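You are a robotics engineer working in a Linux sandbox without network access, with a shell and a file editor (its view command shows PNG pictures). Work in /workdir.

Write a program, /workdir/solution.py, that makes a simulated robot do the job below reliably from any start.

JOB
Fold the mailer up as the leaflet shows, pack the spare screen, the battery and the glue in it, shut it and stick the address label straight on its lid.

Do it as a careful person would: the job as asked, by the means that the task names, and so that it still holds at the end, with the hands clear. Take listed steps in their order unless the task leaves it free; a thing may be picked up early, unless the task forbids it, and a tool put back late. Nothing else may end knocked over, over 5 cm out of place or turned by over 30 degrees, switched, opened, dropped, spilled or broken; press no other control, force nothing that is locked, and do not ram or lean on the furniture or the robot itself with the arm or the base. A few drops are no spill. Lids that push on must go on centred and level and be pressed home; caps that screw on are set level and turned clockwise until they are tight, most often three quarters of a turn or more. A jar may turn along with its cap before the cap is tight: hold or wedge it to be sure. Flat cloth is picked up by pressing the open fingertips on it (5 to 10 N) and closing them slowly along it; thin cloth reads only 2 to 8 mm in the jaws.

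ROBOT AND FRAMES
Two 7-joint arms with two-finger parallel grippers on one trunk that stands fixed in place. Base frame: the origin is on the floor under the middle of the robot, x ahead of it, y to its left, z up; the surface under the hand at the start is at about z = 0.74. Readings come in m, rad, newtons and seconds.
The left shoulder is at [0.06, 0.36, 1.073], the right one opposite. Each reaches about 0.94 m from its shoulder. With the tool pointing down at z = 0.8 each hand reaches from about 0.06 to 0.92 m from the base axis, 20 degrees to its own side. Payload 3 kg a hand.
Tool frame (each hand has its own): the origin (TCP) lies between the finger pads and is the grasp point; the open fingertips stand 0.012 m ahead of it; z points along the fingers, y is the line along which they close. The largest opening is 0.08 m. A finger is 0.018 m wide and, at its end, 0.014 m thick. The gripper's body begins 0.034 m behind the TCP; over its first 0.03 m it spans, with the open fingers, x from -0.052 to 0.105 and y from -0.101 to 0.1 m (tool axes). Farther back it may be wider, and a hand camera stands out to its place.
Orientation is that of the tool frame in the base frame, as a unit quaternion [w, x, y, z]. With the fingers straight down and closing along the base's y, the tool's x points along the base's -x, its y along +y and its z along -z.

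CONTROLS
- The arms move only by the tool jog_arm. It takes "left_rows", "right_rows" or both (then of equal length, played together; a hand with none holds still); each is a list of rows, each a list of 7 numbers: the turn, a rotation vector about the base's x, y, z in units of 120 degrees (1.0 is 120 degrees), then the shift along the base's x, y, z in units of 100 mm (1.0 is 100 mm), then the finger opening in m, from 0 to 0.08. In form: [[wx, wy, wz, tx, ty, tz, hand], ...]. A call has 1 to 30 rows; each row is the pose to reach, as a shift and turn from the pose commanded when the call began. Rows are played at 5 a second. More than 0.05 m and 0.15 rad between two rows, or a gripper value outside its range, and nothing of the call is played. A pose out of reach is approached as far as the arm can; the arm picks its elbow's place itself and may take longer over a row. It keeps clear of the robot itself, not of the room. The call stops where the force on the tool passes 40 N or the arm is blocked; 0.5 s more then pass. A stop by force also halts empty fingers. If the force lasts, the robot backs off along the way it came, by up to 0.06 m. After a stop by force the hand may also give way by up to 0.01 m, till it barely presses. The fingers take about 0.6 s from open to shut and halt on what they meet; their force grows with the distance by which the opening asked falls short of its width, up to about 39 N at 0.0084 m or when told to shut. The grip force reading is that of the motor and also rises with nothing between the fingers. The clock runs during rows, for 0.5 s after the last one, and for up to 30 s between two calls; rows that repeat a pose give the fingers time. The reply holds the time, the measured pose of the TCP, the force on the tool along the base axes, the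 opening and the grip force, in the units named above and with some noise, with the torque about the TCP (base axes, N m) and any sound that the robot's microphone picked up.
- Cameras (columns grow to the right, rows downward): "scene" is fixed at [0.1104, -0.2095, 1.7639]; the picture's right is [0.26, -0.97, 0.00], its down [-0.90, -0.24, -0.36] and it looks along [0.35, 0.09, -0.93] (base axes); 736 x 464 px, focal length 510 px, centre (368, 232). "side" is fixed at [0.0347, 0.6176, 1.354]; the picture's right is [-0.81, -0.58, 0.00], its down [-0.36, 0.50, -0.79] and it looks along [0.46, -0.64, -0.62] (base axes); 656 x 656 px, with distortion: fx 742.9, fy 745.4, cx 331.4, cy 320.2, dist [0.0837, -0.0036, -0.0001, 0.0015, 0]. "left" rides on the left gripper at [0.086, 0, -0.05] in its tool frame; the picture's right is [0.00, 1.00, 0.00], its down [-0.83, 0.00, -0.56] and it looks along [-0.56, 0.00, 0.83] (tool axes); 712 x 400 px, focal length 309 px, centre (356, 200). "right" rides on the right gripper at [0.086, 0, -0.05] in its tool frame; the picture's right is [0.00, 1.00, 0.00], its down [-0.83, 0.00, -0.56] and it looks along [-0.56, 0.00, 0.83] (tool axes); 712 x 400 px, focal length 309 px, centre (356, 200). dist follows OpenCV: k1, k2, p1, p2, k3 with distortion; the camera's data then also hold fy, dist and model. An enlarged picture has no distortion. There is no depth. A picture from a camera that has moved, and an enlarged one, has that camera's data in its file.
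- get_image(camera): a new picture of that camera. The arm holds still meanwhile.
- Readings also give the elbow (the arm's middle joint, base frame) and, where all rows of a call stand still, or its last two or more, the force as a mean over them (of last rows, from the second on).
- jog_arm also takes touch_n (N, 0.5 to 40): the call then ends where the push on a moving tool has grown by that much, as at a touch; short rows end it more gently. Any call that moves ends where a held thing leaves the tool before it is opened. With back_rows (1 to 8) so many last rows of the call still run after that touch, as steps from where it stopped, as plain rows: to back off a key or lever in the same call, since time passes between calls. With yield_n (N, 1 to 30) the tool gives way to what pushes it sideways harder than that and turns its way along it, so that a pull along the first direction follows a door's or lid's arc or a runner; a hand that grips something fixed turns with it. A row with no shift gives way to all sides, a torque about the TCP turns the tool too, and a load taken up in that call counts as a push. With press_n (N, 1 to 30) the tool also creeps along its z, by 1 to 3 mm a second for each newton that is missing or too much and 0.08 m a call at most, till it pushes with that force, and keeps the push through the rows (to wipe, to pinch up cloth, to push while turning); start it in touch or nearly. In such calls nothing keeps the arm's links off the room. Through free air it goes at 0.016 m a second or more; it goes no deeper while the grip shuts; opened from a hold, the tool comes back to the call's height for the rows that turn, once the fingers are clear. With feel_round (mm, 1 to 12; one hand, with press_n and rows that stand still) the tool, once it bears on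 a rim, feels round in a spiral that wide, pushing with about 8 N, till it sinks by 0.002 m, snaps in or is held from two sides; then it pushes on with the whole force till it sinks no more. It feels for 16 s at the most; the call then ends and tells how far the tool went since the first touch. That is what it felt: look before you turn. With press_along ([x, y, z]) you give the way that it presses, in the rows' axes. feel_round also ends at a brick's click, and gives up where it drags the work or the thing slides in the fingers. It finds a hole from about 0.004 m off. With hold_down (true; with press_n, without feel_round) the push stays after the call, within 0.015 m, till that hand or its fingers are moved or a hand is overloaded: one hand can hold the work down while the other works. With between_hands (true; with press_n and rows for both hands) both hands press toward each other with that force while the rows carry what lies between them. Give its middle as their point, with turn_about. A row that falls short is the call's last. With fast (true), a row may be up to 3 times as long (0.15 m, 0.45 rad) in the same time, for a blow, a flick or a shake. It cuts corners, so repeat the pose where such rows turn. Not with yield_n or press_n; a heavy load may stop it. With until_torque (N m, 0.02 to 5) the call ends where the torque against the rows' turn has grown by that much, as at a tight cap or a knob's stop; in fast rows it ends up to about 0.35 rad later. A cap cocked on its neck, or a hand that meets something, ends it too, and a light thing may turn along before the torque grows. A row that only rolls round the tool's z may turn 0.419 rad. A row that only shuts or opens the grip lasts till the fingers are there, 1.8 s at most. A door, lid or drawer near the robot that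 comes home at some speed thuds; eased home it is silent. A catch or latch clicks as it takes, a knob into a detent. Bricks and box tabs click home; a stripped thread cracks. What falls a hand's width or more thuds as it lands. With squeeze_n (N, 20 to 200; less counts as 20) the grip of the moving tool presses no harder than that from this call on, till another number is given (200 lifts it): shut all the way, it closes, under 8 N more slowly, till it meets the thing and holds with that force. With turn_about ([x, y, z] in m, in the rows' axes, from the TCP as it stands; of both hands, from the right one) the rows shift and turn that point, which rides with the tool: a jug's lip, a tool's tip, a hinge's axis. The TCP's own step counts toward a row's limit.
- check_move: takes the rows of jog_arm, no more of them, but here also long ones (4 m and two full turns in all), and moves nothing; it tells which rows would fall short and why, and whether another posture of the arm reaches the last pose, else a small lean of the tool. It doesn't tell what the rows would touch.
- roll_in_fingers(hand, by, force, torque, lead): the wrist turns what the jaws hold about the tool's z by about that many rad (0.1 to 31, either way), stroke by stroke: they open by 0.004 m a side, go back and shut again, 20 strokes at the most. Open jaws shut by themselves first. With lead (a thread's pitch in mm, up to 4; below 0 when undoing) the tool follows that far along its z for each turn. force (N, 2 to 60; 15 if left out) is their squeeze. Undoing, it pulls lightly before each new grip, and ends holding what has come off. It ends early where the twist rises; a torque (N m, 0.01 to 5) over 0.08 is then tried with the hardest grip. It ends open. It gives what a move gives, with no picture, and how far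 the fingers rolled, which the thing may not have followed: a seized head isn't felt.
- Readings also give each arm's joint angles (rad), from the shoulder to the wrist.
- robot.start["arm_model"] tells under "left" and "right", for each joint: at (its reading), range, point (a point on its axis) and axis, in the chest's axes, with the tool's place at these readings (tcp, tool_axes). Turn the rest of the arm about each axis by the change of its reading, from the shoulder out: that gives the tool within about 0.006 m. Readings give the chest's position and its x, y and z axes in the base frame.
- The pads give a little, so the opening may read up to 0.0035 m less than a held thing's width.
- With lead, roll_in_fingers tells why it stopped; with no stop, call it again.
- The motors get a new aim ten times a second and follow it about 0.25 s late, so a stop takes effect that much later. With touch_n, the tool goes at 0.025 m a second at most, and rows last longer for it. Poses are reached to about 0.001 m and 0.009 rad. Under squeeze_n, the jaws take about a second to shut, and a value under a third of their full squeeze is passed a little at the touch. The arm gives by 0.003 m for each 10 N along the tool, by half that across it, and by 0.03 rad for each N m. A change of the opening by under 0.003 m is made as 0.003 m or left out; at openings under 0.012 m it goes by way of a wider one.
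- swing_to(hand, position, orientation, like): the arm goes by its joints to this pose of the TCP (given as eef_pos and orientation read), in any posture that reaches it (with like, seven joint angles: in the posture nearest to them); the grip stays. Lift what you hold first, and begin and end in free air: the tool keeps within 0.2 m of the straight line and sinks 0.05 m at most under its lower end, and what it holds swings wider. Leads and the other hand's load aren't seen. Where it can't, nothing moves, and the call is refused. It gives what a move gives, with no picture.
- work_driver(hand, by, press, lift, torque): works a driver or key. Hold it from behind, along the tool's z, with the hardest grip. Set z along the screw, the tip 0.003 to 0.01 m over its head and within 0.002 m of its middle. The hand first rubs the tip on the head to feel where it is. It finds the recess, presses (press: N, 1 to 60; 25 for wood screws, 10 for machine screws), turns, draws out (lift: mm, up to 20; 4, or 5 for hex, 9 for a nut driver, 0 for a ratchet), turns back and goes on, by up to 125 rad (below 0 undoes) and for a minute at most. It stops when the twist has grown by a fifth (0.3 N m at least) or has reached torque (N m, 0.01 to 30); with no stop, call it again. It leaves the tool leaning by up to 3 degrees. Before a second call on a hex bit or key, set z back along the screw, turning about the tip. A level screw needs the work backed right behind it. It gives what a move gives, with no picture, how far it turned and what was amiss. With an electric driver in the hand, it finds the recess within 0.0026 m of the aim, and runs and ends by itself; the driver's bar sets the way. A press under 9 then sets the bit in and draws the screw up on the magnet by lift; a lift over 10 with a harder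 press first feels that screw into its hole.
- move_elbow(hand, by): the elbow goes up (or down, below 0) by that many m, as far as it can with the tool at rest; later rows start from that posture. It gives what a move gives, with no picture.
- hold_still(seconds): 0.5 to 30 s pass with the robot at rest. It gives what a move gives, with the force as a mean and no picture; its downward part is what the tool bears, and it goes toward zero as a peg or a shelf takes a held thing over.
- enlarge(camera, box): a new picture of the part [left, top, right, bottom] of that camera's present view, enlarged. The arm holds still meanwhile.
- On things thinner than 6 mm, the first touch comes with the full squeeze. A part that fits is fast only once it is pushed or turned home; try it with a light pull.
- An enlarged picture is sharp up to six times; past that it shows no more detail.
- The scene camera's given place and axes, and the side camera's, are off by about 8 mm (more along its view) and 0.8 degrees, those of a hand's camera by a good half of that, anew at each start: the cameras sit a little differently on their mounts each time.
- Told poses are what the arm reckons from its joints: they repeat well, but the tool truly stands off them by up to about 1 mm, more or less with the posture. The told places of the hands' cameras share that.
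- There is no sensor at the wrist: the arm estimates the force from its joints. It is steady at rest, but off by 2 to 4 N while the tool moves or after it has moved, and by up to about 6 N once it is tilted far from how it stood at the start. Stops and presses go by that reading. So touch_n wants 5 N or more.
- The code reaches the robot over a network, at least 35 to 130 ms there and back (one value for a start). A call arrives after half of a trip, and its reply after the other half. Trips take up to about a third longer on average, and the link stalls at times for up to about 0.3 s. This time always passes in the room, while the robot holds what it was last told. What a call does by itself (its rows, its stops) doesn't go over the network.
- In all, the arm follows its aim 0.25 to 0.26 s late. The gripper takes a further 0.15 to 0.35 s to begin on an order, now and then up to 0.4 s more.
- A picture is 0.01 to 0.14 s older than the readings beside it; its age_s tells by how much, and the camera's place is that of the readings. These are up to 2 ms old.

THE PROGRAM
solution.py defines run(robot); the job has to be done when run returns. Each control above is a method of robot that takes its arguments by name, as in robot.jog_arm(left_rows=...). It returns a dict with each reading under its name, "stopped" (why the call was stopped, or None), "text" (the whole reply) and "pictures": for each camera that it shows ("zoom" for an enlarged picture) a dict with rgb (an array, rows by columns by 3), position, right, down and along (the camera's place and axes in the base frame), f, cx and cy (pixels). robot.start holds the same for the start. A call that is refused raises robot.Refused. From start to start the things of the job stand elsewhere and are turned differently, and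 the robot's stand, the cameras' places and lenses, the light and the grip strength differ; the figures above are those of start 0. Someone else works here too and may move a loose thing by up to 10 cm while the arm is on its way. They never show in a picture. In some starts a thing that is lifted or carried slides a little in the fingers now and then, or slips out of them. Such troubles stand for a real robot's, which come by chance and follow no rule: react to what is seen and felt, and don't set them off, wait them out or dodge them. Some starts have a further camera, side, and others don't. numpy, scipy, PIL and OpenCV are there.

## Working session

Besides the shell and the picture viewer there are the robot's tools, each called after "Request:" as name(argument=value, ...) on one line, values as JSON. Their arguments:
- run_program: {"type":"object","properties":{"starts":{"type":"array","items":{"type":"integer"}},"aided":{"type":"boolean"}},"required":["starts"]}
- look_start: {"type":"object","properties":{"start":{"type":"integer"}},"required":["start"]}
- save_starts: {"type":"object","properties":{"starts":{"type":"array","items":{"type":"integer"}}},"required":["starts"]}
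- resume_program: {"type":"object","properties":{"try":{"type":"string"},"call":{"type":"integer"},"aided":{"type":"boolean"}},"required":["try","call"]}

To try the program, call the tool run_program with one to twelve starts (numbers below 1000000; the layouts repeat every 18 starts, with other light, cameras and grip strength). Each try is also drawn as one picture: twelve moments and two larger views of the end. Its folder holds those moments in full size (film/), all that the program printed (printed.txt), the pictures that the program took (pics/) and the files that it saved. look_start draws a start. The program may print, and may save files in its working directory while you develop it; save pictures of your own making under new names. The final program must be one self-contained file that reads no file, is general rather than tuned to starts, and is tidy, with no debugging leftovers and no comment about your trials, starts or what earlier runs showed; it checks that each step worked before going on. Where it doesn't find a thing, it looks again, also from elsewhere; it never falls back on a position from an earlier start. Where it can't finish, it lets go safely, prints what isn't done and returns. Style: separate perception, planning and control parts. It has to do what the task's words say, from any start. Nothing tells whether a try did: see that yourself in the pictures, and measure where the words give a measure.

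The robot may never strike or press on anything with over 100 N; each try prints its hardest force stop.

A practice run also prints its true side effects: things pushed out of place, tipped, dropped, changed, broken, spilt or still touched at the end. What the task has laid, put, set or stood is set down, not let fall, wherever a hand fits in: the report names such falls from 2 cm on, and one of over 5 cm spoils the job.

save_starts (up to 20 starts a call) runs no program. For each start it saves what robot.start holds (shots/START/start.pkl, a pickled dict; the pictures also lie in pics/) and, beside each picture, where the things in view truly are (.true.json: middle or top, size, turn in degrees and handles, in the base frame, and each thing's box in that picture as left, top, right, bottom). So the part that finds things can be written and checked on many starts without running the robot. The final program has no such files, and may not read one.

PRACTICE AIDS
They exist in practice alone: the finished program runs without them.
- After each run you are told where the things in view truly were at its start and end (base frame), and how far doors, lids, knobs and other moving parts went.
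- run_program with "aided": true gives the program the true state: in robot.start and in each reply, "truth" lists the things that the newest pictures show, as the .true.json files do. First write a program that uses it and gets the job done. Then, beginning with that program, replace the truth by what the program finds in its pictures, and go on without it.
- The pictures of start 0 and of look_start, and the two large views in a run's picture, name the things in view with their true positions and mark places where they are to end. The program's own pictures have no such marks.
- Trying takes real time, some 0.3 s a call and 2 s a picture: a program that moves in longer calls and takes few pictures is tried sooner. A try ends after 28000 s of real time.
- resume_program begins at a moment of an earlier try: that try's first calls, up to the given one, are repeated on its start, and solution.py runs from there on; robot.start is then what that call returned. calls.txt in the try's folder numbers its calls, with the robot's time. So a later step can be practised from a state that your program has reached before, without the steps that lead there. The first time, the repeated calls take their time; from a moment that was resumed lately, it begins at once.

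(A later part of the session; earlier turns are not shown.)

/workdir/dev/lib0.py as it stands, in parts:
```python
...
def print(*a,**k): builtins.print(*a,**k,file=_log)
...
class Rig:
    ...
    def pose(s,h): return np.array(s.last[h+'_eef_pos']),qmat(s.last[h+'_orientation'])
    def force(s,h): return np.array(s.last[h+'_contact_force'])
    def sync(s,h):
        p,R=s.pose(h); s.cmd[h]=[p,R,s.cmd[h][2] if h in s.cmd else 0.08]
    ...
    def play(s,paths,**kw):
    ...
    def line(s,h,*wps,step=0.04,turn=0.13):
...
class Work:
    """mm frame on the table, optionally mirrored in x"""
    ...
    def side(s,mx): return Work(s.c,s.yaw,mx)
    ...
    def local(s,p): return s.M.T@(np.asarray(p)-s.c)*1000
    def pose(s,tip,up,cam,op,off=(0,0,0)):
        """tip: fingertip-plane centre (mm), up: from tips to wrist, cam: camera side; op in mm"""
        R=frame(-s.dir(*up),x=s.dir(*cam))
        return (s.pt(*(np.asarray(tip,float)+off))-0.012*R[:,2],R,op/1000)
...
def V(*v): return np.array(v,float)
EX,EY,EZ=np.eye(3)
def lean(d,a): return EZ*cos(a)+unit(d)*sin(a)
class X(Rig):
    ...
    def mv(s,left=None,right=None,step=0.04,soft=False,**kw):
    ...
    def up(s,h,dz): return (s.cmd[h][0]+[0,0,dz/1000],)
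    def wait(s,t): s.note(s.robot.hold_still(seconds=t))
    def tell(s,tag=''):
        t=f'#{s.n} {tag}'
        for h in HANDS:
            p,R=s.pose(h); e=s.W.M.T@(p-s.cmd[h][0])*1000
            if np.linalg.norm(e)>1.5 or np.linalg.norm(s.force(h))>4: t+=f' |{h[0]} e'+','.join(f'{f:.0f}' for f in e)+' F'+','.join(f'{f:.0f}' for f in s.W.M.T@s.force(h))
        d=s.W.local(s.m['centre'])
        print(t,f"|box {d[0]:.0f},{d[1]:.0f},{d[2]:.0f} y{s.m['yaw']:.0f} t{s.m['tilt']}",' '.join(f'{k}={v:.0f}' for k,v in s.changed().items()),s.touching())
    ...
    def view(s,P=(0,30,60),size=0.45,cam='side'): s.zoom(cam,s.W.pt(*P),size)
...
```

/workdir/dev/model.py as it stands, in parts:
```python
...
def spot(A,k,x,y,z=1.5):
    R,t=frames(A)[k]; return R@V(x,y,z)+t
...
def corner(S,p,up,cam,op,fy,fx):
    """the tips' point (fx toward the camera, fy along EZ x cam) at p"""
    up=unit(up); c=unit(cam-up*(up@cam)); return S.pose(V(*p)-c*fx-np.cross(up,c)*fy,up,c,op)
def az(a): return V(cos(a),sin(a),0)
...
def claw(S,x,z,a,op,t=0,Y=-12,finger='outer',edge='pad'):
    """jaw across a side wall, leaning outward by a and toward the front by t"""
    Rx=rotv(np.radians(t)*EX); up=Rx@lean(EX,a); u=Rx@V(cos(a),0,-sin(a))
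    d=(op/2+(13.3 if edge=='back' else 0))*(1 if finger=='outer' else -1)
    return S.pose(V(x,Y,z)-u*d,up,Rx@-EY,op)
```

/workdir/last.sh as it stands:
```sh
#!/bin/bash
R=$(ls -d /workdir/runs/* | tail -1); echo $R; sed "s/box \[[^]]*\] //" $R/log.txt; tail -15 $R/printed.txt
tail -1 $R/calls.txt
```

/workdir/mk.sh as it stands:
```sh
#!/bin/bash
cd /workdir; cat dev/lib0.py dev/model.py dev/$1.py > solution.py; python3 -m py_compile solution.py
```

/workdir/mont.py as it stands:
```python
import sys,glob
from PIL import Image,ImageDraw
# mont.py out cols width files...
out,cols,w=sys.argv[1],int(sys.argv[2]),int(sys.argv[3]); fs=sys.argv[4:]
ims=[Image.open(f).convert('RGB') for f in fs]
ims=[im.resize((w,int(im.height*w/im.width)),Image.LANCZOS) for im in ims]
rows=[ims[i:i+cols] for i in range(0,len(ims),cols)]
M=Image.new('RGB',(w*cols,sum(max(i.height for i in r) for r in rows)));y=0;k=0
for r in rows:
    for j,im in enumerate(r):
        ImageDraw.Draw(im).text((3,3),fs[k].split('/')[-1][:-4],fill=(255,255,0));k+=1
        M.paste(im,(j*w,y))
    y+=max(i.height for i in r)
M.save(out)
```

View /workdir/start0/pics/000_side.png

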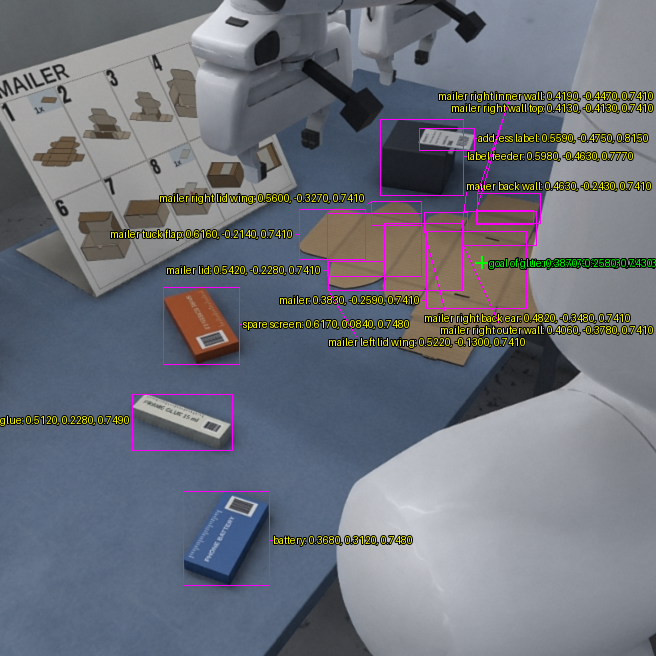

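```bash
cd /workdir; cat > dev/w3.py <<'E'
def lock(g,S,h):
    go=lambda *P,**k: g.mv(**{h:list(P)},**k)
    go(claw(S,90.3,40,0,24,8),claw(S,90.1,31,0,9.3,8),step=0.008); g.wait(0.5); g.tell(('pinch',g.last[h+'_opening'],g.last[h+'_gripper_force']))
    for z in (22,16,13):
        r=go(claw(S,90.1,z,0,9.3,8),step=0.004); g.tell((z,g.last[h+'_opening'],g.last[h+'_gripper_force']))
        if 'click' in r['text']: break
    go(claw(S,90.1,28,0,9.3,8),claw(S,100,30,0,30,8)); g.tell('released')
def main(robot):
    g=X(robot,14); W=g.W; L,R=W.side(-1),W.side(1); g.A.update(F=88,B=87,T=15,Lfe=77,Rfe=88,Lbe=73,Rbe=88,Row=90,Rtop=90,Riw=90)
    E=lambda S,x,z,a,op,Y=-12: claw(S,x,z,a,op,0,Y,'inner','back')
    Tu=lambda x,y,z: L.pose((x,y+13.3,z),lean(EX,35),EX,0)
    g.mv(left=[Tu(150,80,220),L.pose((200,0,190),lean(EX,25),az(-45),0),E(L,205,130,25,0),E(L,190,75,42,0)]); g.tell('claw')
    g.mv(left=[E(L,*q) for q in ((178,66,45,0),(157,76,45,25),(132,86,45,50))],step=0.012); g.tell('lifted')
    g.mv(left=[claw(L,*q) for q in ((148,43,45,50),(122,44,45,50),(105,46,45,50),(91,48,45,48))],step=0.012); g.tell('up')
    g.mv(left=[claw(L,91,47,30,43,3),claw(L,90.5,48,15,39,6),claw(L,90.3,50,3,36,8)],step=0.008); g.tell('loose')
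    lock(g,L,'left')
    g.mv(left=[claw(L,100,110,0,30,8),claw(L,200,140,10,30,8)],right=[claw(R,120,70,50,50),claw(R,200,120,20,50)]); g.tell('done'); g.view((0,0,60),0.35)
E
./mk.sh w3; sed -n 110,120p runs/080_start14/calls.txt
```

```text
110 328.3 s hold_still
111 329.4 s jog_arm
112 330.4 s jog_arm
113 331.2 s jog_arm
114 332.6 s jog_arm
115 333.4 s jog_arm
116 336.1 s jog_arm
117 340.6 s jog_arm
118 343.3 s jog_arm
119 343.3 s enlarge
```

Request:
resume_program(try="080_start14", call=116, aided=true)

```text
start 14: the program ran to its end; ended at 356 s after 12 calls; force stops 1, the hardest at 46 N; side effects: order mailer left side is still touched; order mailer left inner is still touched; picture: runs/081_start14/film.png
truly, at the start (base frame, m): mailer middle [0.449, 0.106, 0.741], turned -86.0 degrees; spare screen middle [0.583, 0.398, 0.748], turned -55.0 degrees; mailer inside top [0.453, 0.106, 0.743], turned -86.0 degrees; battery middle [0.48, 0.523, 0.748], turned -6.0 degrees; glue middle [0.7, 0.265, 0.749], turned -145.0 degrees; address label middle [0.588, -0.326, 0.815], turned -82.0 degrees; mailer left inner wall middle [0.435, 0.297, 0.741], turned to -0.0 degrees (shut 90.0, open 0.0); label feeder middle [0.628, -0.32, 0.777], turned -82.0 degrees; mailer right lid wing middle [0.616, 0.017, 0.741], turned to 0.0 degrees (shut 90.0, open 0.0); mailer left wall top middle [0.437, 0.262, 0.741], turned to -0.0 degrees (shut 90.0, open 0.0); mailer right back ear middle [0.536, 0.005, 0.741], turned to 0.0 degrees (shut 90.0, open 0.0); mailer left outer wall middle [0.44, 0.226, 0.741], turned to -0.0 degrees (shut 90.0, open 0.0); mailer right inner wall middle [0.463, -0.086, 0.741], turned to -0.0 degrees (shut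 90.0, open 0.0); mailer left back ear middle [0.521, 0.217, 0.741], turned to 0.0 degrees (shut 90.0, open 0.0); mailer right wall top middle [0.46, -0.051, 0.741], turned to -0.0 degrees (shut 90.0, open 0.0); mailer right outer wall middle [0.457, -0.015, 0.741], turned to -0.0 degrees (shut 90.0, open 0.0)
truly, at the end (base frame, m): mailer middle [0.445, 0.075, 0.742], turned -83.0 degrees; spare screen middle [0.583, 0.398, 0.748], turned -55.0 degrees; mailer inside top [0.449, 0.075, 0.743], turned -83.0 degrees; battery middle [0.48, 0.523, 0.748], turned -6.0 degrees; glue middle [0.7, 0.265, 0.749], turned -145.0 degrees; address label middle [0.588, -0.326, 0.815], turned -82.0 degrees; mailer left inner wall middle [0.435, 0.156, 0.778], turned to 120.0 degrees (shut 90.0, open 0.0); mailer left outer wall middle [0.434, 0.162, 0.774], turned to 90.4 degrees (shut 90.0, open 0.0); mailer right wall top middle [0.455, -0.01, 0.807], turned to 87.3 degrees (shut 90.0, open 0.0); mailer left front ear middle [0.406, 0.156, 0.773], turned to 89.9 degrees (shut 90.0, open 0.0); mailer left wall top middle [0.435, 0.159, 0.808], turned to 59.6 degrees (shut 90.0, open 0.0); mailer left back ear middle [0.463, 0.163, 0.773], turned to 89.9 degrees (shut 90.0, open 0.0); mailer right inner wall middle [0.455, -0.006, 0.775], turned to 92.1 degrees (shut 90.0, open 0.0); mailer right outer wall middle [0.456, -0.013, 0.774], turned to 89.6 degrees (shut 90.0, open 0.0); mailer right front ear middle [0.427, -0.013, 0.773], turned to 89.4 degrees (shut 90.0, open 0.0); mailer right lid wing middle [0.508, -0.019, 0.853], turned to 0.0 degrees (shut 90.0, open 0.0)
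truly, parts that move: mailer left inner wall turns from 90 (shut) to 0 (open) degrees: -0 at the start, -0 to 123.4 on the way, 120 at the end; mailer right lid wing turns from 90 (shut) to 0 (open) degrees: 0 at the start, 0 to 0 on the way, 0 at the end; mailer left wall top turns from 90 (shut) to 0 (open) degrees: -0 at the start, -0 to 59.6 on the way, 59.6 at the end; mailer right back ear turns from 90 (shut) to 0 (open) degrees: 0 at the start, 0 to 90 on the way, 89.4 at the end; mailer left outer wall turns from 90 (shut) to 0 (open) degrees: -0 at the start, -0 to 90.4 on the way, 90.4 at the end; mailer right inner wall turns from 90 (shut) to 0 (open) degrees: -0 at the start, -0 to 124.8 on the way, 92.1 at the end; mailer left back ear turns from 90 (shut) to 0 (open) degrees: 0 at the start, 0 to 90 on the way, 89.9 at the end; mailer right wall top turns from 90 (shut) to 0 (open) degrees: -0 at the start, -0 to 89.9 on the way, 87.3 at the end
```

```bash
cd /workdir; ./last.sh | cut -c1-250
```

```text
/workdir/runs/081_start14
#2 claw |box 0,0,1 y-83 t0 Rtop=88 Riw=91 Row=90 Rfe=89 Rbe=89 T=15 F=87 B=88 Lfe=77 Lbe=73 Liw=42 Low=28 [r Row:1]
#3 lifted |box 1,-0,1 y-83 t0 F=89 Lfe=81 Liw=63 Ltop=5 Low=40 [l Liw:1] [r Row:0]
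#4 up |box 1,-0,1 y-83 t0 Lfe=90 Lbe=90 Liw=68 Ltop=7 Low=90 [l Liw:1 Low:2] [r Row:0]
#5 loose |box 1,-1,1 y-83 t0 Liw=118 Ltop=9 Low=88 [l Low:-0 Ltop:0 Liw:0] [r Row:-0]
#7 ('pinch', 0.011, 6.4) |box -1,-1,2 y-83 t0 B=90 Liw=123 Ltop=52 Low=90 [l Liw:-0 Low:-0 Ltop:0]
STOP 8 stopped in row 2 (left hand): the held thing left the tool; the commanded pose is now the measured one
STOP 9 stopped in row 3 (left hand): the held thing left the tool; the commanded pose is now the measured one
#10 (22, 0.0087, 39.4) |l e0,0,8 F-4,-6,29 |box 0,0,2 y-83 t0 Liw=121 Ltop=59 [l Ltop:-1 Liw:-1 Low:-0] [r Row:1]
STOP 11 stopped in row 2 (left hand): the force on the tool passed its limit at 46 N (the readings are from after the stop); the commanded pose is now the measured one
#11 ABORT |box 0,0,2 y-83 t0  [l Low:-1 Ltop:-0 Liw:0] [r Row:1]
128 355.9 s enlarge
```

```bash
cd /workdir; sed -n 116,130p runs/081_start14/calls.txt; cat > dev/w4.py <<'E'
def main(robot):
    g=X(robot,14); W=Work((0.445,0.075),np.radians(-83)); g.W=W; L,R=W.side(-1),W.side(1); g.A.update(F=88,B=87,T=15,Lfe=90,Rfe=88,Lbe=90,Rbe=88,Row=90,Rtop=90,Riw=90)
    h='left'; S=L
    def go(*P,step=0.004,**k):
        r=g.play({h:g.line(h,*P,step=step)},**k); g.tell((round(P[-1][2]*1000,1),g.last[h+'_opening'],g.last[h+'_gripper_force'],round(W.local(g.pose(h)[0])[2]-12,1))); return r
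    go(claw(S,90.3,40,0,24,8),claw(S,90.1,31,0,9.3,8),step=0.008); g.wait(0.5); g.tell(('pinch',g.last[h+'_opening'],g.last[h+'_gripper_force']))
    for z in (22,22,22,16,16,13):
        r=go(claw(S,90.1,z,0,g.last[h+'_opening']*1000 if g.last['stopped'] else g.cmd[h][2]*1000,8))
        if r['stopped']: print(r['text'])
E
./mk.sh w4
```

```text
116 336.1 s jog_arm
117 337.3 s hold_still
118 341.6 s jog_arm
119 343.4 s jog_arm
120 346.1 s jog_arm
121 348.4 s jog_arm
122 350.0 s jog_arm
123 351.1 s hold_still
124 352.1 s jog_arm
125 353.4 s jog_arm
126 354.7 s jog_arm
127 355.8 s jog_arm
128 355.9 s enlarge
```

Request:
resume_program(try="081_start14", call=121, aided=true)

```text
start 14: the program ran to its end; ended at 359 s after 9 calls; force stops 0; side effects: order mailer left side is still touched; order mailer left inner is still touched; order mailer left roll is still touched; picture: runs/082_start14/film.png
truly, at the start (base frame, m): mailer middle [0.449, 0.106, 0.741], turned -86.0 degrees; spare screen middle [0.583, 0.398, 0.748], turned -55.0 degrees; mailer inside top [0.453, 0.106, 0.743], turned -86.0 degrees; battery middle [0.48, 0.523, 0.748], turned -6.0 degrees; glue middle [0.7, 0.265, 0.749], turned -145.0 degrees; address label middle [0.588, -0.326, 0.815], turned -82.0 degrees; mailer left inner wall middle [0.435, 0.297, 0.741], turned to -0.0 degrees (shut 90.0, open 0.0); label feeder middle [0.628, -0.32, 0.777], turned -82.0 degrees; mailer right lid wing middle [0.616, 0.017, 0.741], turned to 0.0 degrees (shut 90.0, open 0.0); mailer left wall top middle [0.437, 0.262, 0.741], turned to -0.0 degrees (shut 90.0, open 0.0); mailer right back ear middle [0.536, 0.005, 0.741], turned to 0.0 degrees (shut 90.0, open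 0.0); mailer left outer wall middle [0.44, 0.226, 0.741], turned to -0.0 degrees (shut 90.0, open 0.0); mailer right inner wall middle [0.463, -0.086, 0.741], turned to -0.0 degrees (shut 90.0, open 0.0); mailer left back ear middle [0.521, 0.217, 0.741], turned to 0.0 degrees (shut 90.0, open 0.0); mailer right wall top middle [0.46, -0.051, 0.741], turned to -0.0 degrees (shut 90.0, open 0.0); mailer right outer wall middle [0.457, -0.015, 0.741], turned to -0.0 degrees (shut 90.0, open 0.0)
truly, at the end (base frame, m): mailer middle [0.444, 0.074, 0.743], turned -83.0 degrees; spare screen middle [0.583, 0.398, 0.748], turned -55.0 degrees; mailer inside top [0.448, 0.075, 0.745], turned -83.0 degrees; battery middle [0.48, 0.523, 0.748], turned -6.0 degrees; glue middle [0.7, 0.265, 0.749], turned -145.0 degrees; address label middle [0.588, -0.326, 0.815], turned -82.0 degrees; mailer left inner wall middle [0.434, 0.156, 0.775], turned to 88.2 degrees (shut 90.0, open 0.0); mailer left outer wall middle [0.433, 0.163, 0.774], turned to 89.6 degrees (shut 90.0, open 0.0); mailer right wall top middle [0.454, -0.009, 0.81], turned to 86.9 degrees (shut 90.0, open 0.0); mailer left wall top middle [0.434, 0.16, 0.806], turned to 92.2 degrees (shut 90.0, open 0.0); mailer left back ear middle [0.462, 0.163, 0.773], turned to 89.4 degrees (shut 90.0, open 0.0); mailer right inner wall middle [0.454, -0.006, 0.779], turned to 92.5 degrees (shut 90.0, open 0.0); mailer right outer wall middle [0.455, -0.013, 0.778], turned to 89.6 degrees (shut 90.0, open 0.0); mailer right front ear middle [0.427, -0.013, 0.776], turned to 89.4 degrees (shut 90.0, open 0.0); mailer right lid wing middle [0.506, -0.017, 0.857], turned to 0.0 degrees (shut 90.0, open 0.0); mailer front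 wall middle [0.395, 0.069, 0.775], turned to 89.0 degrees (shut 90.0, open 0.0)
truly, parts that move: mailer left inner wall turns from 90 (shut) to 0 (open) degrees: -0 at the start, -0 to 125 on the way, 88.2 at the end; mailer right lid wing turns from 90 (shut) to 0 (open) degrees: 0 at the start, 0 to 0 on the way, 0 at the end; mailer left wall top turns from 90 (shut) to 0 (open) degrees: -0 at the start, -0 to 92.2 on the way, 92.2 at the end; mailer right back ear turns from 90 (shut) to 0 (open) degrees: 0 at the start, 0 to 0 on the way, 0 at the end; mailer left outer wall turns from 90 (shut) to 0 (open) degrees: -0 at the start, -0 to 90.5 on the way, 89.6 at the end; mailer right inner wall turns from 90 (shut) to 0 (open) degrees: -0 at the start, -0 to 92.5 on the way, 92.5 at the end; mailer left back ear turns from 90 (shut) to 0 (open) degrees: 0 at the start, 0 to 90 on the way, 89.4 at the end; mailer right wall top turns from 90 (shut) to 0 (open) degrees: -0 at the start, -0 to 88.3 on the way, 86.9 at the end
```

```bash
cd /workdir; ./last.sh | cut -c1-250
```

```text
/workdir/runs/082_start14
#2 (9.3, 0.0095, 11.3, np.float64(36.6)) |l e2,1,6 F-0,-1,15 |box 1,-1,2 y-83 t0 Rtop=87 Liw=123 Ltop=55 Low=90 Lfe=90 Riw=92 Row=90 Rfe=89 Lbe=90 F=89 B=89 T=15 Rbe=88 [l Low:-1 Ltop:-0 Liw:0] [r Row:0]
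#3 ('pinch', 0.0106, 14.9) |box -1,-1,2 y-83 t0 Liw=125 Ltop=50 [l Low:-1 Ltop:-0 Liw:-0]
STOP 4 stopped in row 3 (left hand): the held thing left the tool; the commanded pose is now the measured one
#4 (9.3, 0.0091, 1.5, np.float64(26.6)) |l e0,0,0 F-0,-0,5 |box 1,-1,2 y-83 t0 Liw=117 Ltop=62 [l slab/Liw:-1 slab/Ltop:-1 Ltop:-0 Liw:-0 Low:-0] [r Row:-0]
time_s: 354.3
left_eef_pos: [0.4219, 0.1571, 0.7786]
left_orientation: [0.069, -0.059, 0.996, 0.002]
left_contact_force: [-0.3, 0.4, 4.9]
left_wrist_torque: [0.07, 0.16, 0.07]
left_opening: 0.0091
left_gripper_force: 1.5
left_joint angles: [0.986, 0.36, -0.318, 2.679, 0.506, 0.026, 0.307]
left_elbow: [0.183, 0.22, 1.3411]
right_eef_pos: [0.4435, -0.0123, 0.8174]
right_orientation: [-0.029, -0.054, 0.885, 0.461]
right_contact_force: [0.5, 0.7, -0.9]
right_wrist_torque: [0.09, 0.24, 0.06]
right_opening: 0.0502
right_gripper_force: 0.0
right_joint angles: [0.628, 0.421, -0.082, 2.347, 1.723, 0.883, -1.105]
right_elbow: [0.229, -0.246, 1.3282]
left joints allow a turn about the tool's z of: [5.236, -2.269]
chest position: [-0.0002, 0.0, 1.073]
chest axes: [[1.0, 0.0, 0.0], [0.0, 1.0, 0.0], [0.0, 0.0, 1.0]]
stopped in row 3 (left hand): the held thing left the tool; the commanded pose is now the measured one
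#5 (9.1, 0.0095, 2.9, np.float64(25.6)) |l e1,1,4 F0,-1,14 |box 1,-1,2 y-83 t1 Liw=109 Ltop=71 [l slab/Ltop:-1 slab/Liw:-1 Liw:-1 Ltop:-1 Low:0 slab/Low:2] [r Row:0]
#6 (9.1, 0.0095, 3.0, np.float64(25.6)) |l e1,1,4 F0,-1,14 |box 1,-1,2 y-83 t1  [l slab/Ltop:-1 slab/Liw:-1 Ltop:-1 Liw:-1 Low:0 slab/Low:2] [r Row:0]
     > heard: click
#7 (9.1, 0.0099, 3.7, np.float64(23.4)) |l e0,1,8 F-1,-3,26 |box 1,-1,3 y-83 t1 Liw=89 Ltop=91 [l Liw:-1 Ltop:-1 slab/Ltop:-1 slab/Low:-1 slab/Liw:-1 slab/Lfe:1 Low:1] [r Row:0]
#8 (9.1, 0.0099, 3.2, np.float64(23.4)) |l e0,1,8 F-1,-3,26 |box 1,-1,3 y-83 t1  [l Liw:-1 Ltop:-1 slab/Ltop:-1 slab/Low:-1 slab/Liw:-1 slab/Lfe:1 Low:1] [r Row:0]
#9 (9.1, 0.0099, 4.1, np.float64(23.3)) |l e0,1,10 F-3,-4,35 |box 1,-1,3 y-83 t1  [l Liw:-1 Ltop:-1 slab/Ltop:-1 slab/Low:-1 slab/Liw:-1 slab/Lfe:1 Low:1] [r Row:0]
130 358.8 s jog_arm
```

```bash
cd /workdir; sed -n 121,131p runs/082_start14/calls.txt; cat > dev/w5.py <<'E'
def main(robot):
    g=X(robot,14); W=Work((0.445,0.075),np.radians(-83)); g.W=W; L,R=W.side(-1),W.side(1); g.A.update(F=88,B=87,T=15,Lfe=90,Rfe=88,Lbe=90,Rbe=88,Row=90,Rtop=90,Riw=90)
    op=g.last['left_opening']*1000
    g.mv(left=[(g.pose('left')[0]+[0,0,0.012],None,op/1000)]); g.sync('left')
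    g.mv(left=[claw(L,100,30,0,30,8)]); g.tell('released')
    g.mv(left=[claw(L,100,110,0,30,8),claw(L,200,140,10,30,8)],right=[claw(R,120,70,50,50),claw(R,200,120,20,50)]); g.tell('done')
    g.mv(left=[claw(L,280,200,0,30,8)],right=[claw(R,280,200,0,30,8)])
    g.view((0,0,70),0.35); g.view((0,0,70),0.35,'scene'); g.tell('seen'); print(g.m); print(g.A)
E
./mk.sh w5
```

```text
121 348.4 s jog_arm
122 349.7 s hold_still
123 351.1 s jog_arm
124 352.2 s hold_still
125 354.3 s jog_arm
126 355.3 s jog_arm
127 356.1 s jog_arm
128 357.2 s jog_arm
129 358.0 s jog_arm
130 358.8 s jog_arm
```

Request:
resume_program(try="082_start14", call=128, aided=true)

```text
start 14: the program ran to its end; ended at 364 s after 7 calls; force stops 0; side effects: none; picture: runs/083_start14/film.png
truly, at the start (base frame, m): mailer middle [0.449, 0.106, 0.741], turned -86.0 degrees; spare screen middle [0.583, 0.398, 0.748], turned -55.0 degrees; mailer inside top [0.453, 0.106, 0.743], turned -86.0 degrees; battery middle [0.48, 0.523, 0.748], turned -6.0 degrees; glue middle [0.7, 0.265, 0.749], turned -145.0 degrees; address label middle [0.588, -0.326, 0.815], turned -82.0 degrees; mailer left inner wall middle [0.435, 0.297, 0.741], turned to -0.0 degrees (shut 90.0, open 0.0); label feeder middle [0.628, -0.32, 0.777], turned -82.0 degrees; mailer right lid wing middle [0.616, 0.017, 0.741], turned to 0.0 degrees (shut 90.0, open 0.0); mailer left wall top middle [0.437, 0.262, 0.741], turned to -0.0 degrees (shut 90.0, open 0.0); mailer right back ear middle [0.536, 0.005, 0.741], turned to 0.0 degrees (shut 90.0, open 0.0); mailer left outer wall middle [0.44, 0.226, 0.741], turned to -0.0 degrees (shut 90.0, open 0.0); mailer right inner wall middle [0.463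, -0.086, 0.741], turned to -0.0 degrees (shut 90.0, open 0.0); mailer left back ear middle [0.521, 0.217, 0.741], turned to 0.0 degrees (shut 90.0, open 0.0); mailer right wall top middle [0.46, -0.051, 0.741], turned to -0.0 degrees (shut 90.0, open 0.0); mailer right outer wall middle [0.457, -0.015, 0.741], turned to -0.0 degrees (shut 90.0, open 0.0)
truly, at the end (base frame, m): mailer middle [0.445, 0.075, 0.741], turned -83.0 degrees; spare screen middle [0.583, 0.398, 0.748], turned -55.0 degrees; mailer inside top [0.449, 0.076, 0.743], turned -83.0 degrees; battery middle [0.48, 0.523, 0.748], turned -6.0 degrees; glue middle [0.7, 0.265, 0.749], turned -145.0 degrees; address label middle [0.588, -0.326, 0.815], turned -82.0 degrees; mailer left lid wing middle [0.482, 0.182, 0.853], turned to 0.1 degrees (shut 90.0, open 0.0); mailer right lid wing middle [0.507, -0.018, 0.853], turned to 0.0 degrees (shut 90.0, open 0.0); mailer left wall top middle [0.434, 0.16, 0.807], turned to 89.7 degrees (shut 90.0, open 0.0); mailer right wall top middle [0.455, -0.009, 0.807], turned to 86.7 degrees (shut 90.0, open 0.0); mailer left outer wall middle [0.434, 0.163, 0.774], turned to 89.6 degrees (shut 90.0, open 0.0); mailer right outer wall middle [0.456, -0.012, 0.774], turned to 89.6 degrees (shut 90.0, open 0.0); mailer left front ear middle [0.406, 0.156, 0.773], turned to 89.4 degrees (shut 90.0, open 0.0); mailer left inner wall middle [0.435, 0.156, 0.775], turned to 89.6 degrees (shut 90.0, open 0.0); mailer right inner wall middle [0.455, -0.005, 0.775], turned to 92.7 degrees (shut 90.0, open 0.0); mailer left back ear middle [0.462, 0.163, 0.773], turned to 89.4 degrees (shut 90.0, open 0.0)
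truly, parts that move: mailer left inner wall turns from 90 (shut) to 0 (open) degrees: -0 at the start, -0 to 125 on the way, 89.6 at the end; mailer right lid wing turns from 90 (shut) to 0 (open) degrees: 0 at the start, 0 to 0 on the way, 0 at the end; mailer left wall top turns from 90 (shut) to 0 (open) degrees: -0 at the start, -0 to 91.3 on the way, 89.7 at the end; mailer right back ear turns from 90 (shut) to 0 (open) degrees: 0 at the start, 0 to 89.4 on the way, 89.4 at the end; mailer left outer wall turns from 90 (shut) to 0 (open) degrees: -0 at the start, -0 to 90.5 on the way, 89.6 at the end; mailer right inner wall turns from 90 (shut) to 0 (open) degrees: -0 at the start, -0 to 92.7 on the way, 92.7 at the end; mailer left back ear turns from 90 (shut) to 0 (open) degrees: 0 at the start, 0 to 90 on the way, 89.4 at the end; mailer right wall top turns from 90 (shut) to 0 (open) degrees: -0 at the start, -0 to 87.9 on the way, 86.7 at the end
```

```bash
cd /workdir; ./last.sh | cut -c1-450; ls runs/083*/pics; python3 mont.py /tmp/m.png 2 700 runs/083*/pics/*zoom*.png
```

```text
/workdir/runs/083_start14
resync left
#3 released |box 0,0,1 y-83 t0 Liw=90 Low=90 Rtop=87 Lfe=89 Ltop=90 Lbe=89 Riw=93 Row=90 Rfe=89 Rbe=89 F=89 B=90 T=15 [r Row:1]
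#4 done |box 0,0,1 y-83 t0  
#7 seen |box 0,0,1 y-83 t0  
{'name': 'mailer', 'centre': [0.445, 0.075, 0.741], 'size': [0.176, 0.098, 0.003], 'yaw': -83.0, 'tilt': 0, 'foot_top_z': [0.74, 0.743]}
{'Liw': 89.6, 'Low': 89.6, 'Rtop': 86.7, 'Lfe': 89.4, 'Ltop': 89.7, 'Lbe': 89.4, 'Riw': 92.7, 'Row': 89.6, 'Rfe': 89.4, 'Rbe': 89.4, 'F': np.float64(89.0), 'B': np.float64(89.0), 'T': 15, 'Rwing': 0.0, 'Lwing': 0.1}
135 364.0 s enlarge
178_zoom.json
178_zoom.png
179_zoom.json
179_zoom.png
```

View /tmp/m.png

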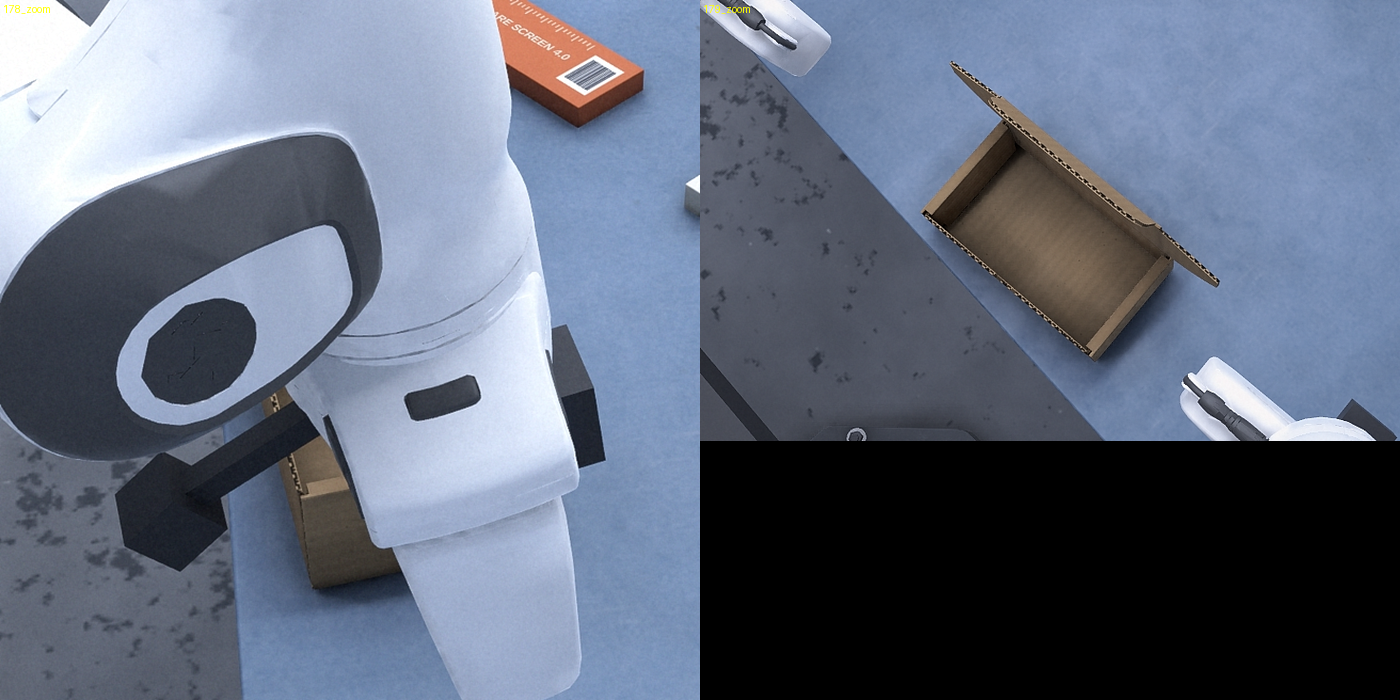

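```bash
cd /workdir; cat > dev/w6.py <<'E'
TRAY=dict(F=89,B=89,T=15,Lfe=90,Rfe=90,Lbe=90,Rbe=90,Row=90,Rtop=90,Riw=90,Low=90,Ltop=90,Liw=90)
def main(robot):
    g=X(robot,14); W=g.W; L,R=W.side(-1),W.side(1); g.A.update(TRAY)
    hold=lambda z: corner(R,(85,-25,z),lean(EX,35),-EY,0,-6,0)
    g.mv(right=[hold(120),hold(76)]); g.mv(right=[hold(62)],step=0.003); g.tell('hold')
    def P(a,r=75,back=0):
        p=spot({'B':90,'LID':a},'LID',40,114+r,3+back)
        return corner(L,p,lean(EX,30),EX,0,13.3,0)
    g.mv(left=[corner(L,(120,-20,200),lean(EX,30),EX,0,13.3,0),P(0,75,25)]); g.tell('ready')
    for a in (-5,-15,-25,-35,-45,-60,-75):
        g.mv(left=[P(a)],step=0.008,soft=True); g.tell(a)
        if np.linalg.norm(g.force('left'))>12: break
    g.view((0,0,70),0.35,'scene'); g.tell('seen')
    for b in range(a,10,10): g.mv(left=[P(b)],step=0.02,soft=True)
    g.mv(left=[P(5,75,25),g.up('left',100)]); g.view((0,0,70),0.35,'scene'); g.tell('seen')
E
./mk.sh w6
```

```text
(no output)
```

Request:
resume_program(try="083_start14", call=133, aided=true)

```text
start 14: the program ran to its end; ended at 390 s after 23 calls; force stops 2, the hardest at 42 N; side effects: none; picture: runs/084_start14/film.png
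truly, at the start (base frame, m): mailer middle [0.449, 0.106, 0.741], turned -86.0 degrees; spare screen middle [0.583, 0.398, 0.748], turned -55.0 degrees; mailer inside top [0.453, 0.106, 0.743], turned -86.0 degrees; battery middle [0.48, 0.523, 0.748], turned -6.0 degrees; glue middle [0.7, 0.265, 0.749], turned -145.0 degrees; address label middle [0.588, -0.326, 0.815], turned -82.0 degrees; mailer left inner wall middle [0.435, 0.297, 0.741], turned to -0.0 degrees (shut 90.0, open 0.0); label feeder middle [0.628, -0.32, 0.777], turned -82.0 degrees; mailer right lid wing middle [0.616, 0.017, 0.741], turned to 0.0 degrees (shut 90.0, open 0.0); mailer left wall top middle [0.437, 0.262, 0.741], turned to -0.0 degrees (shut 90.0, open 0.0); mailer right back ear middle [0.536, 0.005, 0.741], turned to 0.0 degrees (shut 90.0, open 0.0); mailer left outer wall middle [0.44, 0.226, 0.741], turned to -0.0 degrees (shut 90.0, open 0.0); mailer right inner wall middle [0.463, -0.086, 0.741], turned to -0.0 degrees (shut 90.0, open 0.0); mailer left back ear middle [0.521, 0.217, 0.741], turned to 0.0 degrees (shut 90.0, open 0.0); mailer right wall top middle [0.46, -0.051, 0.741], turned to -0.0 degrees (shut 90.0, open 0.0); mailer right outer wall middle [0.457, -0.015, 0.741], turned to -0.0 degrees (shut 90.0, open 0.0)
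truly, at the end (base frame, m): mailer middle [0.504, 0.073, 0.741], turned -113.0 degrees; spare screen middle [0.583, 0.398, 0.748], turned -55.0 degrees; mailer inside top [0.508, 0.071, 0.743], turned -113.0 degrees; battery middle [0.48, 0.523, 0.748], turned -6.0 degrees; glue middle [0.7, 0.265, 0.749], turned -145.0 degrees; address label middle [0.588, -0.326, 0.815], turned -82.0 degrees; mailer right wall top middle [0.47, -0.006, 0.807], turned to 86.2 degrees (shut 90.0, open 0.0); mailer right outer wall middle [0.469, -0.009, 0.774], turned to 89.6 degrees (shut 90.0, open 0.0); mailer right lid wing middle [0.505, -0.037, 0.853], turned to -1.5 degrees (shut 90.0, open 0.0); mailer tuck flap middle [0.531, 0.061, 0.928], turned to 10.3 degrees (shut 90.0, open 0.0); mailer front wall middle [0.459, 0.092, 0.774], turned to 89.4 degrees (shut 90.0, open 0.0); mailer back wall middle [0.549, 0.053, 0.774], turned to 89.1 degrees (shut 90.0, open 0.0); mailer lid middle [0.545, 0.055, 0.854], turned to 7.9 degrees (shut 90.0, open 0.0); mailer left lid wing middle [0.584, 0.148, 0.853], turned to 1.4 degrees (shut 90.0, open 0.0); mailer left wall top middle [0.538, 0.151, 0.807], turned to 89.7 degrees (shut 90.0, open 0.0); mailer left inner wall middle [0.536, 0.148, 0.775], turned to 89.7 degrees (shut 90.0, open 0.0)
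truly, parts that move: mailer left inner wall turns from 90 (shut) to 0 (open) degrees: -0 at the start, -0 to 89.7 on the way, 89.7 at the end; mailer right lid wing turns from 90 (shut) to 0 (open) degrees: 0 at the start, -1.5 to 0 on the way, -1.5 at the end; mailer left wall top turns from 90 (shut) to 0 (open) degrees: -0 at the start, -0 to 91.3 on the way, 89.7 at the end; mailer right back ear turns from 90 (shut) to 0 (open) degrees: 0 at the start, 0 to 0 on the way, 0 at the end; mailer left outer wall turns from 90 (shut) to 0 (open) degrees: -0 at the start, -0 to 89.6 on the way, 89.6 at the end; mailer right inner wall turns from 90 (shut) to 0 (open) degrees: -0 at the start, -0 to 93.2 on the way, 93.2 at the end; mailer left back ear turns from 90 (shut) to 0 (open) degrees: 0 at the start, 0 to 89.4 on the way, 89.4 at the end; mailer right wall top turns from 90 (shut) to 0 (open) degrees: -0 at the start, -0 to 86.9 on the way, 86.2 at the end
```

```bash
cd /workdir; ./last.sh | cut -c1-450; python3 mont.py /tmp/m.png 2 700 runs/084*/pics/*zoom*.png
```

```text
/workdir/runs/084_start14
#3 hold |r e-1,-0,8 F-1,-4,23 |box -1,0,2 y-83 t0 Ltop=90 Rtop=87 Low=90 Row=90 Lfe=90 Liw=90 Rfe=90 Riw=93 F=89 B=89 T=15 Lbe=90 Rbe=90 [r Row:-0 Rtop:-0]
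#4 ready |l e-0,-0,-0 F-3,-1,2 |r e1,1,6 F5,-2,15 |box 1,19,7 y-94 t3  [l slab/T:-10] [r Row:1 Rtop:1]
#5 -5 |r e0,1,6 F3,-0,15 |box 1,20,5 y-95 t3 T=12 LID=-5 [l slab/T:-8] [r Rtop:1 Row:1]
#6 -15 |l e-0,-0,0 F-3,-3,2 |r e0,1,6 F4,-0,16 |box 1,20,5 y-95 t2  [l slab/T:-7 box/T:0] [r Rtop:1 Row:1]
#7 -25 |l e-0,-0,0 F-2,-2,4 |r e0,1,6 F3,-0,16 |box 1,20,5 y-95 t2  [l box/T:-10 slab/T:-8 T:-2] [r Rtop:1 Row:1]
#8 -35 |r e-0,2,6 F2,0,15 |box 2,21,4 y-96 t1 F=91 LID=-8 [l box/T:-7 slab/T:-4 T:-1 LID:0 Lwing:1] [r Rtop:0 Row:0]
#9 -45 |box -0,47,1 y-111 t0 F=89 LID=-1 [l box/T:-1] [r box/Rwing:1]
#10 -60 |l e-0,1,3 F-2,0,9 |box -0,47,5 y-111 t2  [l box/T:-7 slab/Lwing:-3] [r box/Rwing:1]
STOP 11 stopped in row 3 (left hand): the force on the tool passed its limit at 40 N (the readings are from after the stop); the commanded pose is now the measured one
#11 -75 |box -2,56,3 y-115 t1  [l box/T:-5 slab/Lwing:-3 LID:2] [r box/Rwing:-1]
#12 seen |box -2,56,2 y-115 t0  [l box/T:-5 slab/Lwing:-3 LID:2] [r box/Rwing:-1]
STOP 13 stopped in row 1 (left hand): the force on the tool passed its limit at 42 N (the readings are from after the stop); the commanded pose is now the measured one
#23 seen |box 9,58,1 y-113 t0 T=10 LID=8 [r box/Rwing:1]
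156 389.6 s enlarge
```

View /tmp/m.png

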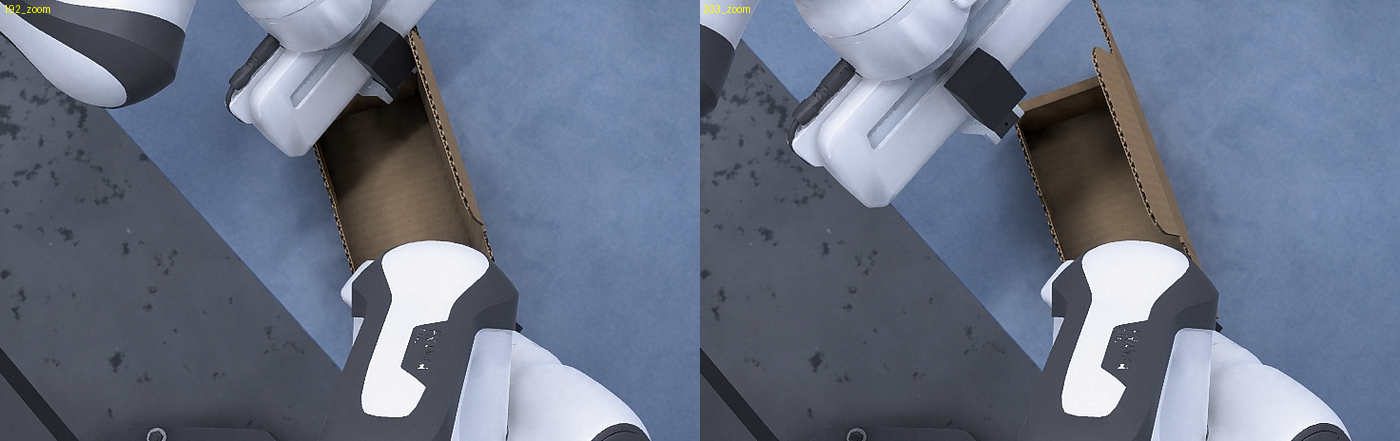

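```bash
cd /workdir; cat > dev/w6.py <<'E'
TRAY=dict(F=89,B=89,T=15,Lfe=90,Rfe=90,Lbe=90,Rbe=90,Row=90,Rtop=90,Riw=90,Low=90,Ltop=90,Liw=90)
def main(robot):
    g=X(robot,14); W=g.W; L,R=W.side(-1),W.side(1); g.A.update(TRAY)
    hold=lambda z,op: R.pose((85,-20,z),V(0,-0.2,1),-EY,op)
    g.mv(right=[hold(120,30),hold(45,30)]); g.mv(right=[hold(45,0)]); g.tell('hold')
    def P(a,back=0):
        p=spot({'B':90,'LID':a,'T':5},'T',30,255,3+back)
        return corner(L,p,lean(EX,38),EX,0,13.3,0)
    g.mv(left=[corner(L,(150,-20,220),lean(EX,38),EX,0,13.3,0),P(5,25)]); g.tell('ready')
    for a in (0,-10,-20,-30,-40,-50,-60):
        g.mv(left=[P(a)],step=0.01,soft=True); g.tell(a)
        if np.linalg.norm(g.force('left'))>12: break
    g.view((0,0,70),0.45,'scene'); g.view((0,0,70),0.45); g.tell('seen')
    g.mv(left=[P(b) for b in range(a,10,10)],step=0.02,soft=True)
    g.mv(left=[P(5,25),g.up('left',100)]); g.view((0,0,70),0.35,'scene'); g.tell('seen')
E
./mk.sh w6
```

```text
(no output)
```

Request:
resume_program(try="083_start14", call=133, aided=true)

```text
start 14: the program ran to its end; ended at 385 s after 16 calls; force stops 0; side effects: order mailer right side is still touched; order mailer right inner is still touched; picture: runs/085_start14/film.png
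truly, at the start (base frame, m): mailer middle [0.449, 0.106, 0.741], turned -86.0 degrees; spare screen middle [0.583, 0.398, 0.748], turned -55.0 degrees; mailer inside top [0.453, 0.106, 0.743], turned -86.0 degrees; battery middle [0.48, 0.523, 0.748], turned -6.0 degrees; glue middle [0.7, 0.265, 0.749], turned -145.0 degrees; address label middle [0.588, -0.326, 0.815], turned -82.0 degrees; mailer left inner wall middle [0.435, 0.297, 0.741], turned to -0.0 degrees (shut 90.0, open 0.0); label feeder middle [0.628, -0.32, 0.777], turned -82.0 degrees; mailer right lid wing middle [0.616, 0.017, 0.741], turned to 0.0 degrees (shut 90.0, open 0.0); mailer left wall top middle [0.437, 0.262, 0.741], turned to -0.0 degrees (shut 90.0, open 0.0); mailer right back ear middle [0.536, 0.005, 0.741], turned to 0.0 degrees (shut 90.0, open 0.0); mailer left outer wall middle [0.44, 0.226, 0.741], turned to -0.0 degrees (shut 90.0, open 0.0); mailer right inner wall middle [0.463, -0.086, 0.741], turned to -0.0 degrees (shut 90.0, open 0.0); mailer left back ear middle [0.521, 0.217, 0.741], turned to 0.0 degrees (shut 90.0, open 0.0); mailer right wall top middle [0.46, -0.051, 0.741], turned to -0.0 degrees (shut 90.0, open 0.0); mailer right outer wall middle [0.457, -0.015, 0.741], turned to -0.0 degrees (shut 90.0, open 0.0)
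truly, at the end (base frame, m): mailer middle [0.445, 0.076, 0.741], turned -83.0 degrees; spare screen middle [0.583, 0.398, 0.748], turned -55.0 degrees; mailer inside top [0.449, 0.076, 0.743], turned -83.0 degrees; battery middle [0.48, 0.523, 0.748], turned -6.0 degrees; glue middle [0.7, 0.265, 0.749], turned -145.0 degrees; address label middle [0.588, -0.326, 0.815], turned -82.0 degrees; mailer right front ear middle [0.428, -0.012, 0.773], turned to 89.4 degrees (shut 90.0, open 0.0); mailer right wall top middle [0.456, -0.009, 0.807], turned to 86.1 degrees (shut 90.0, open 0.0); mailer right inner wall middle [0.455, -0.006, 0.775], turned to 94.3 degrees (shut 90.0, open 0.0); mailer right outer wall middle [0.456, -0.012, 0.774], turned to 89.7 degrees (shut 90.0, open 0.0); mailer right back ear middle [0.484, -0.006, 0.773], turned to 89.4 degrees (shut 90.0, open 0.0); mailer front wall middle [0.396, 0.07, 0.774], turned to 89.4 degrees (shut 90.0, open 0.0); mailer right lid wing middle [0.529, -0.016, 0.848], turned to 0.0 degrees (shut 90.0, open 0.0); mailer back wall middle [0.495, 0.082, 0.774], turned to 89.0 degrees (shut 90.0, open 0.0); mailer lid middle [0.517, 0.084, 0.848], turned to -27.1 degrees (shut 90.0, open 0.0); mailer tuck flap middle [0.548, 0.088, 0.918], turned to 10.1 degrees (shut 90.0, open 0.0)
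truly, parts that move: mailer left inner wall turns from 90 (shut) to 0 (open) degrees: -0 at the start, -0 to 89.7 on the way, 89.7 at the end; mailer right lid wing turns from 90 (shut) to 0 (open) degrees: 0 at the start, 0 to 0 on the way, 0 at the end; mailer left wall top turns from 90 (shut) to 0 (open) degrees: -0 at the start, -0 to 89.7 on the way, 89.7 at the end; mailer right back ear turns from 90 (shut) to 0 (open) degrees: 0 at the start, 0 to 89.4 on the way, 89.4 at the end; mailer left outer wall turns from 90 (shut) to 0 (open) degrees: -0 at the start, -0 to 89.6 on the way, 89.6 at the end; mailer right inner wall turns from 90 (shut) to 0 (open) degrees: -0 at the start, -0 to 94.3 on the way, 94.3 at the end; mailer left back ear turns from 90 (shut) to 0 (open) degrees: 0 at the start, 0 to 89.4 on the way, 89.4 at the end; mailer right wall top turns from 90 (shut) to 0 (open) degrees: -0 at the start, -0 to 86.7 on the way, 86.1 at the end
```

```bash
cd /workdir; ./last.sh | cut -c1-450; python3 mont.py /tmp/m.png 3 500 runs/085*/pics/*zoom*.png
```

```text
/workdir/runs/085_start14
#3 hold |box -1,0,1 y-83 t0 Ltop=90 Rtop=87 Low=90 Row=90 Liw=90 Riw=94 Lbe=90 Rbe=89 B=89 F=89 T=15 Lfe=90 Rfe=90 [r Rtop:-1 Riw:-1 Row:-0]
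#4 ready |box -1,0,1 y-83 t0  [r Rtop:-1 Riw:-1 Row:-0]
#5 0 |box 0,0,2 y-83 t0 T=12 LID=-3 [l T:-3] [r Rtop:-1 Row:-1 Riw:0]
#6 -10 |l e-0,0,-0 F-3,-3,3 |box 0,0,2 y-83 t0 T=8 LID=-9 [l T:-4] [r Rtop:-1 Row:-1 Riw:0]
#7 -20 |l e-0,-1,-0 F-2,-3,3 |box 0,1,2 y-83 t0 B=87 T=4 LID=-15 [l T:-3] [r Row:-1 Rtop:-1 Riw:0]
#8 -30 |box -1,1,2 y-83 t0 LID=-24 [l T:-1] [r Riw:-1 Rtop:-1 Row:-0]
#9 -40 |box -1,1,2 y-83 t0 LID=-35 [l T:-0] [r Row:-1 Rtop:-1 Riw:-0]
#10 -50 |box -1,1,2 y-83 t0 LID=-46 [l T:0] [r Row:-1 Rtop:-1 Riw:-0]
#11 -60 |box -1,1,2 y-83 t0 LID=-56 [l T:0] [r Riw:-1 Rtop:-1 Row:-0]
#13 seen |box -1,1,2 y-83 t0  [l T:0] [r Riw:-1 Rtop:-1 Row:-0]
#16 seen |box -1,0,1 y-83 t0 B=89 T=10 LID=-27 [r Rtop:-1 Riw:-1 Row:-0]
149 385.3 s enlarge
```

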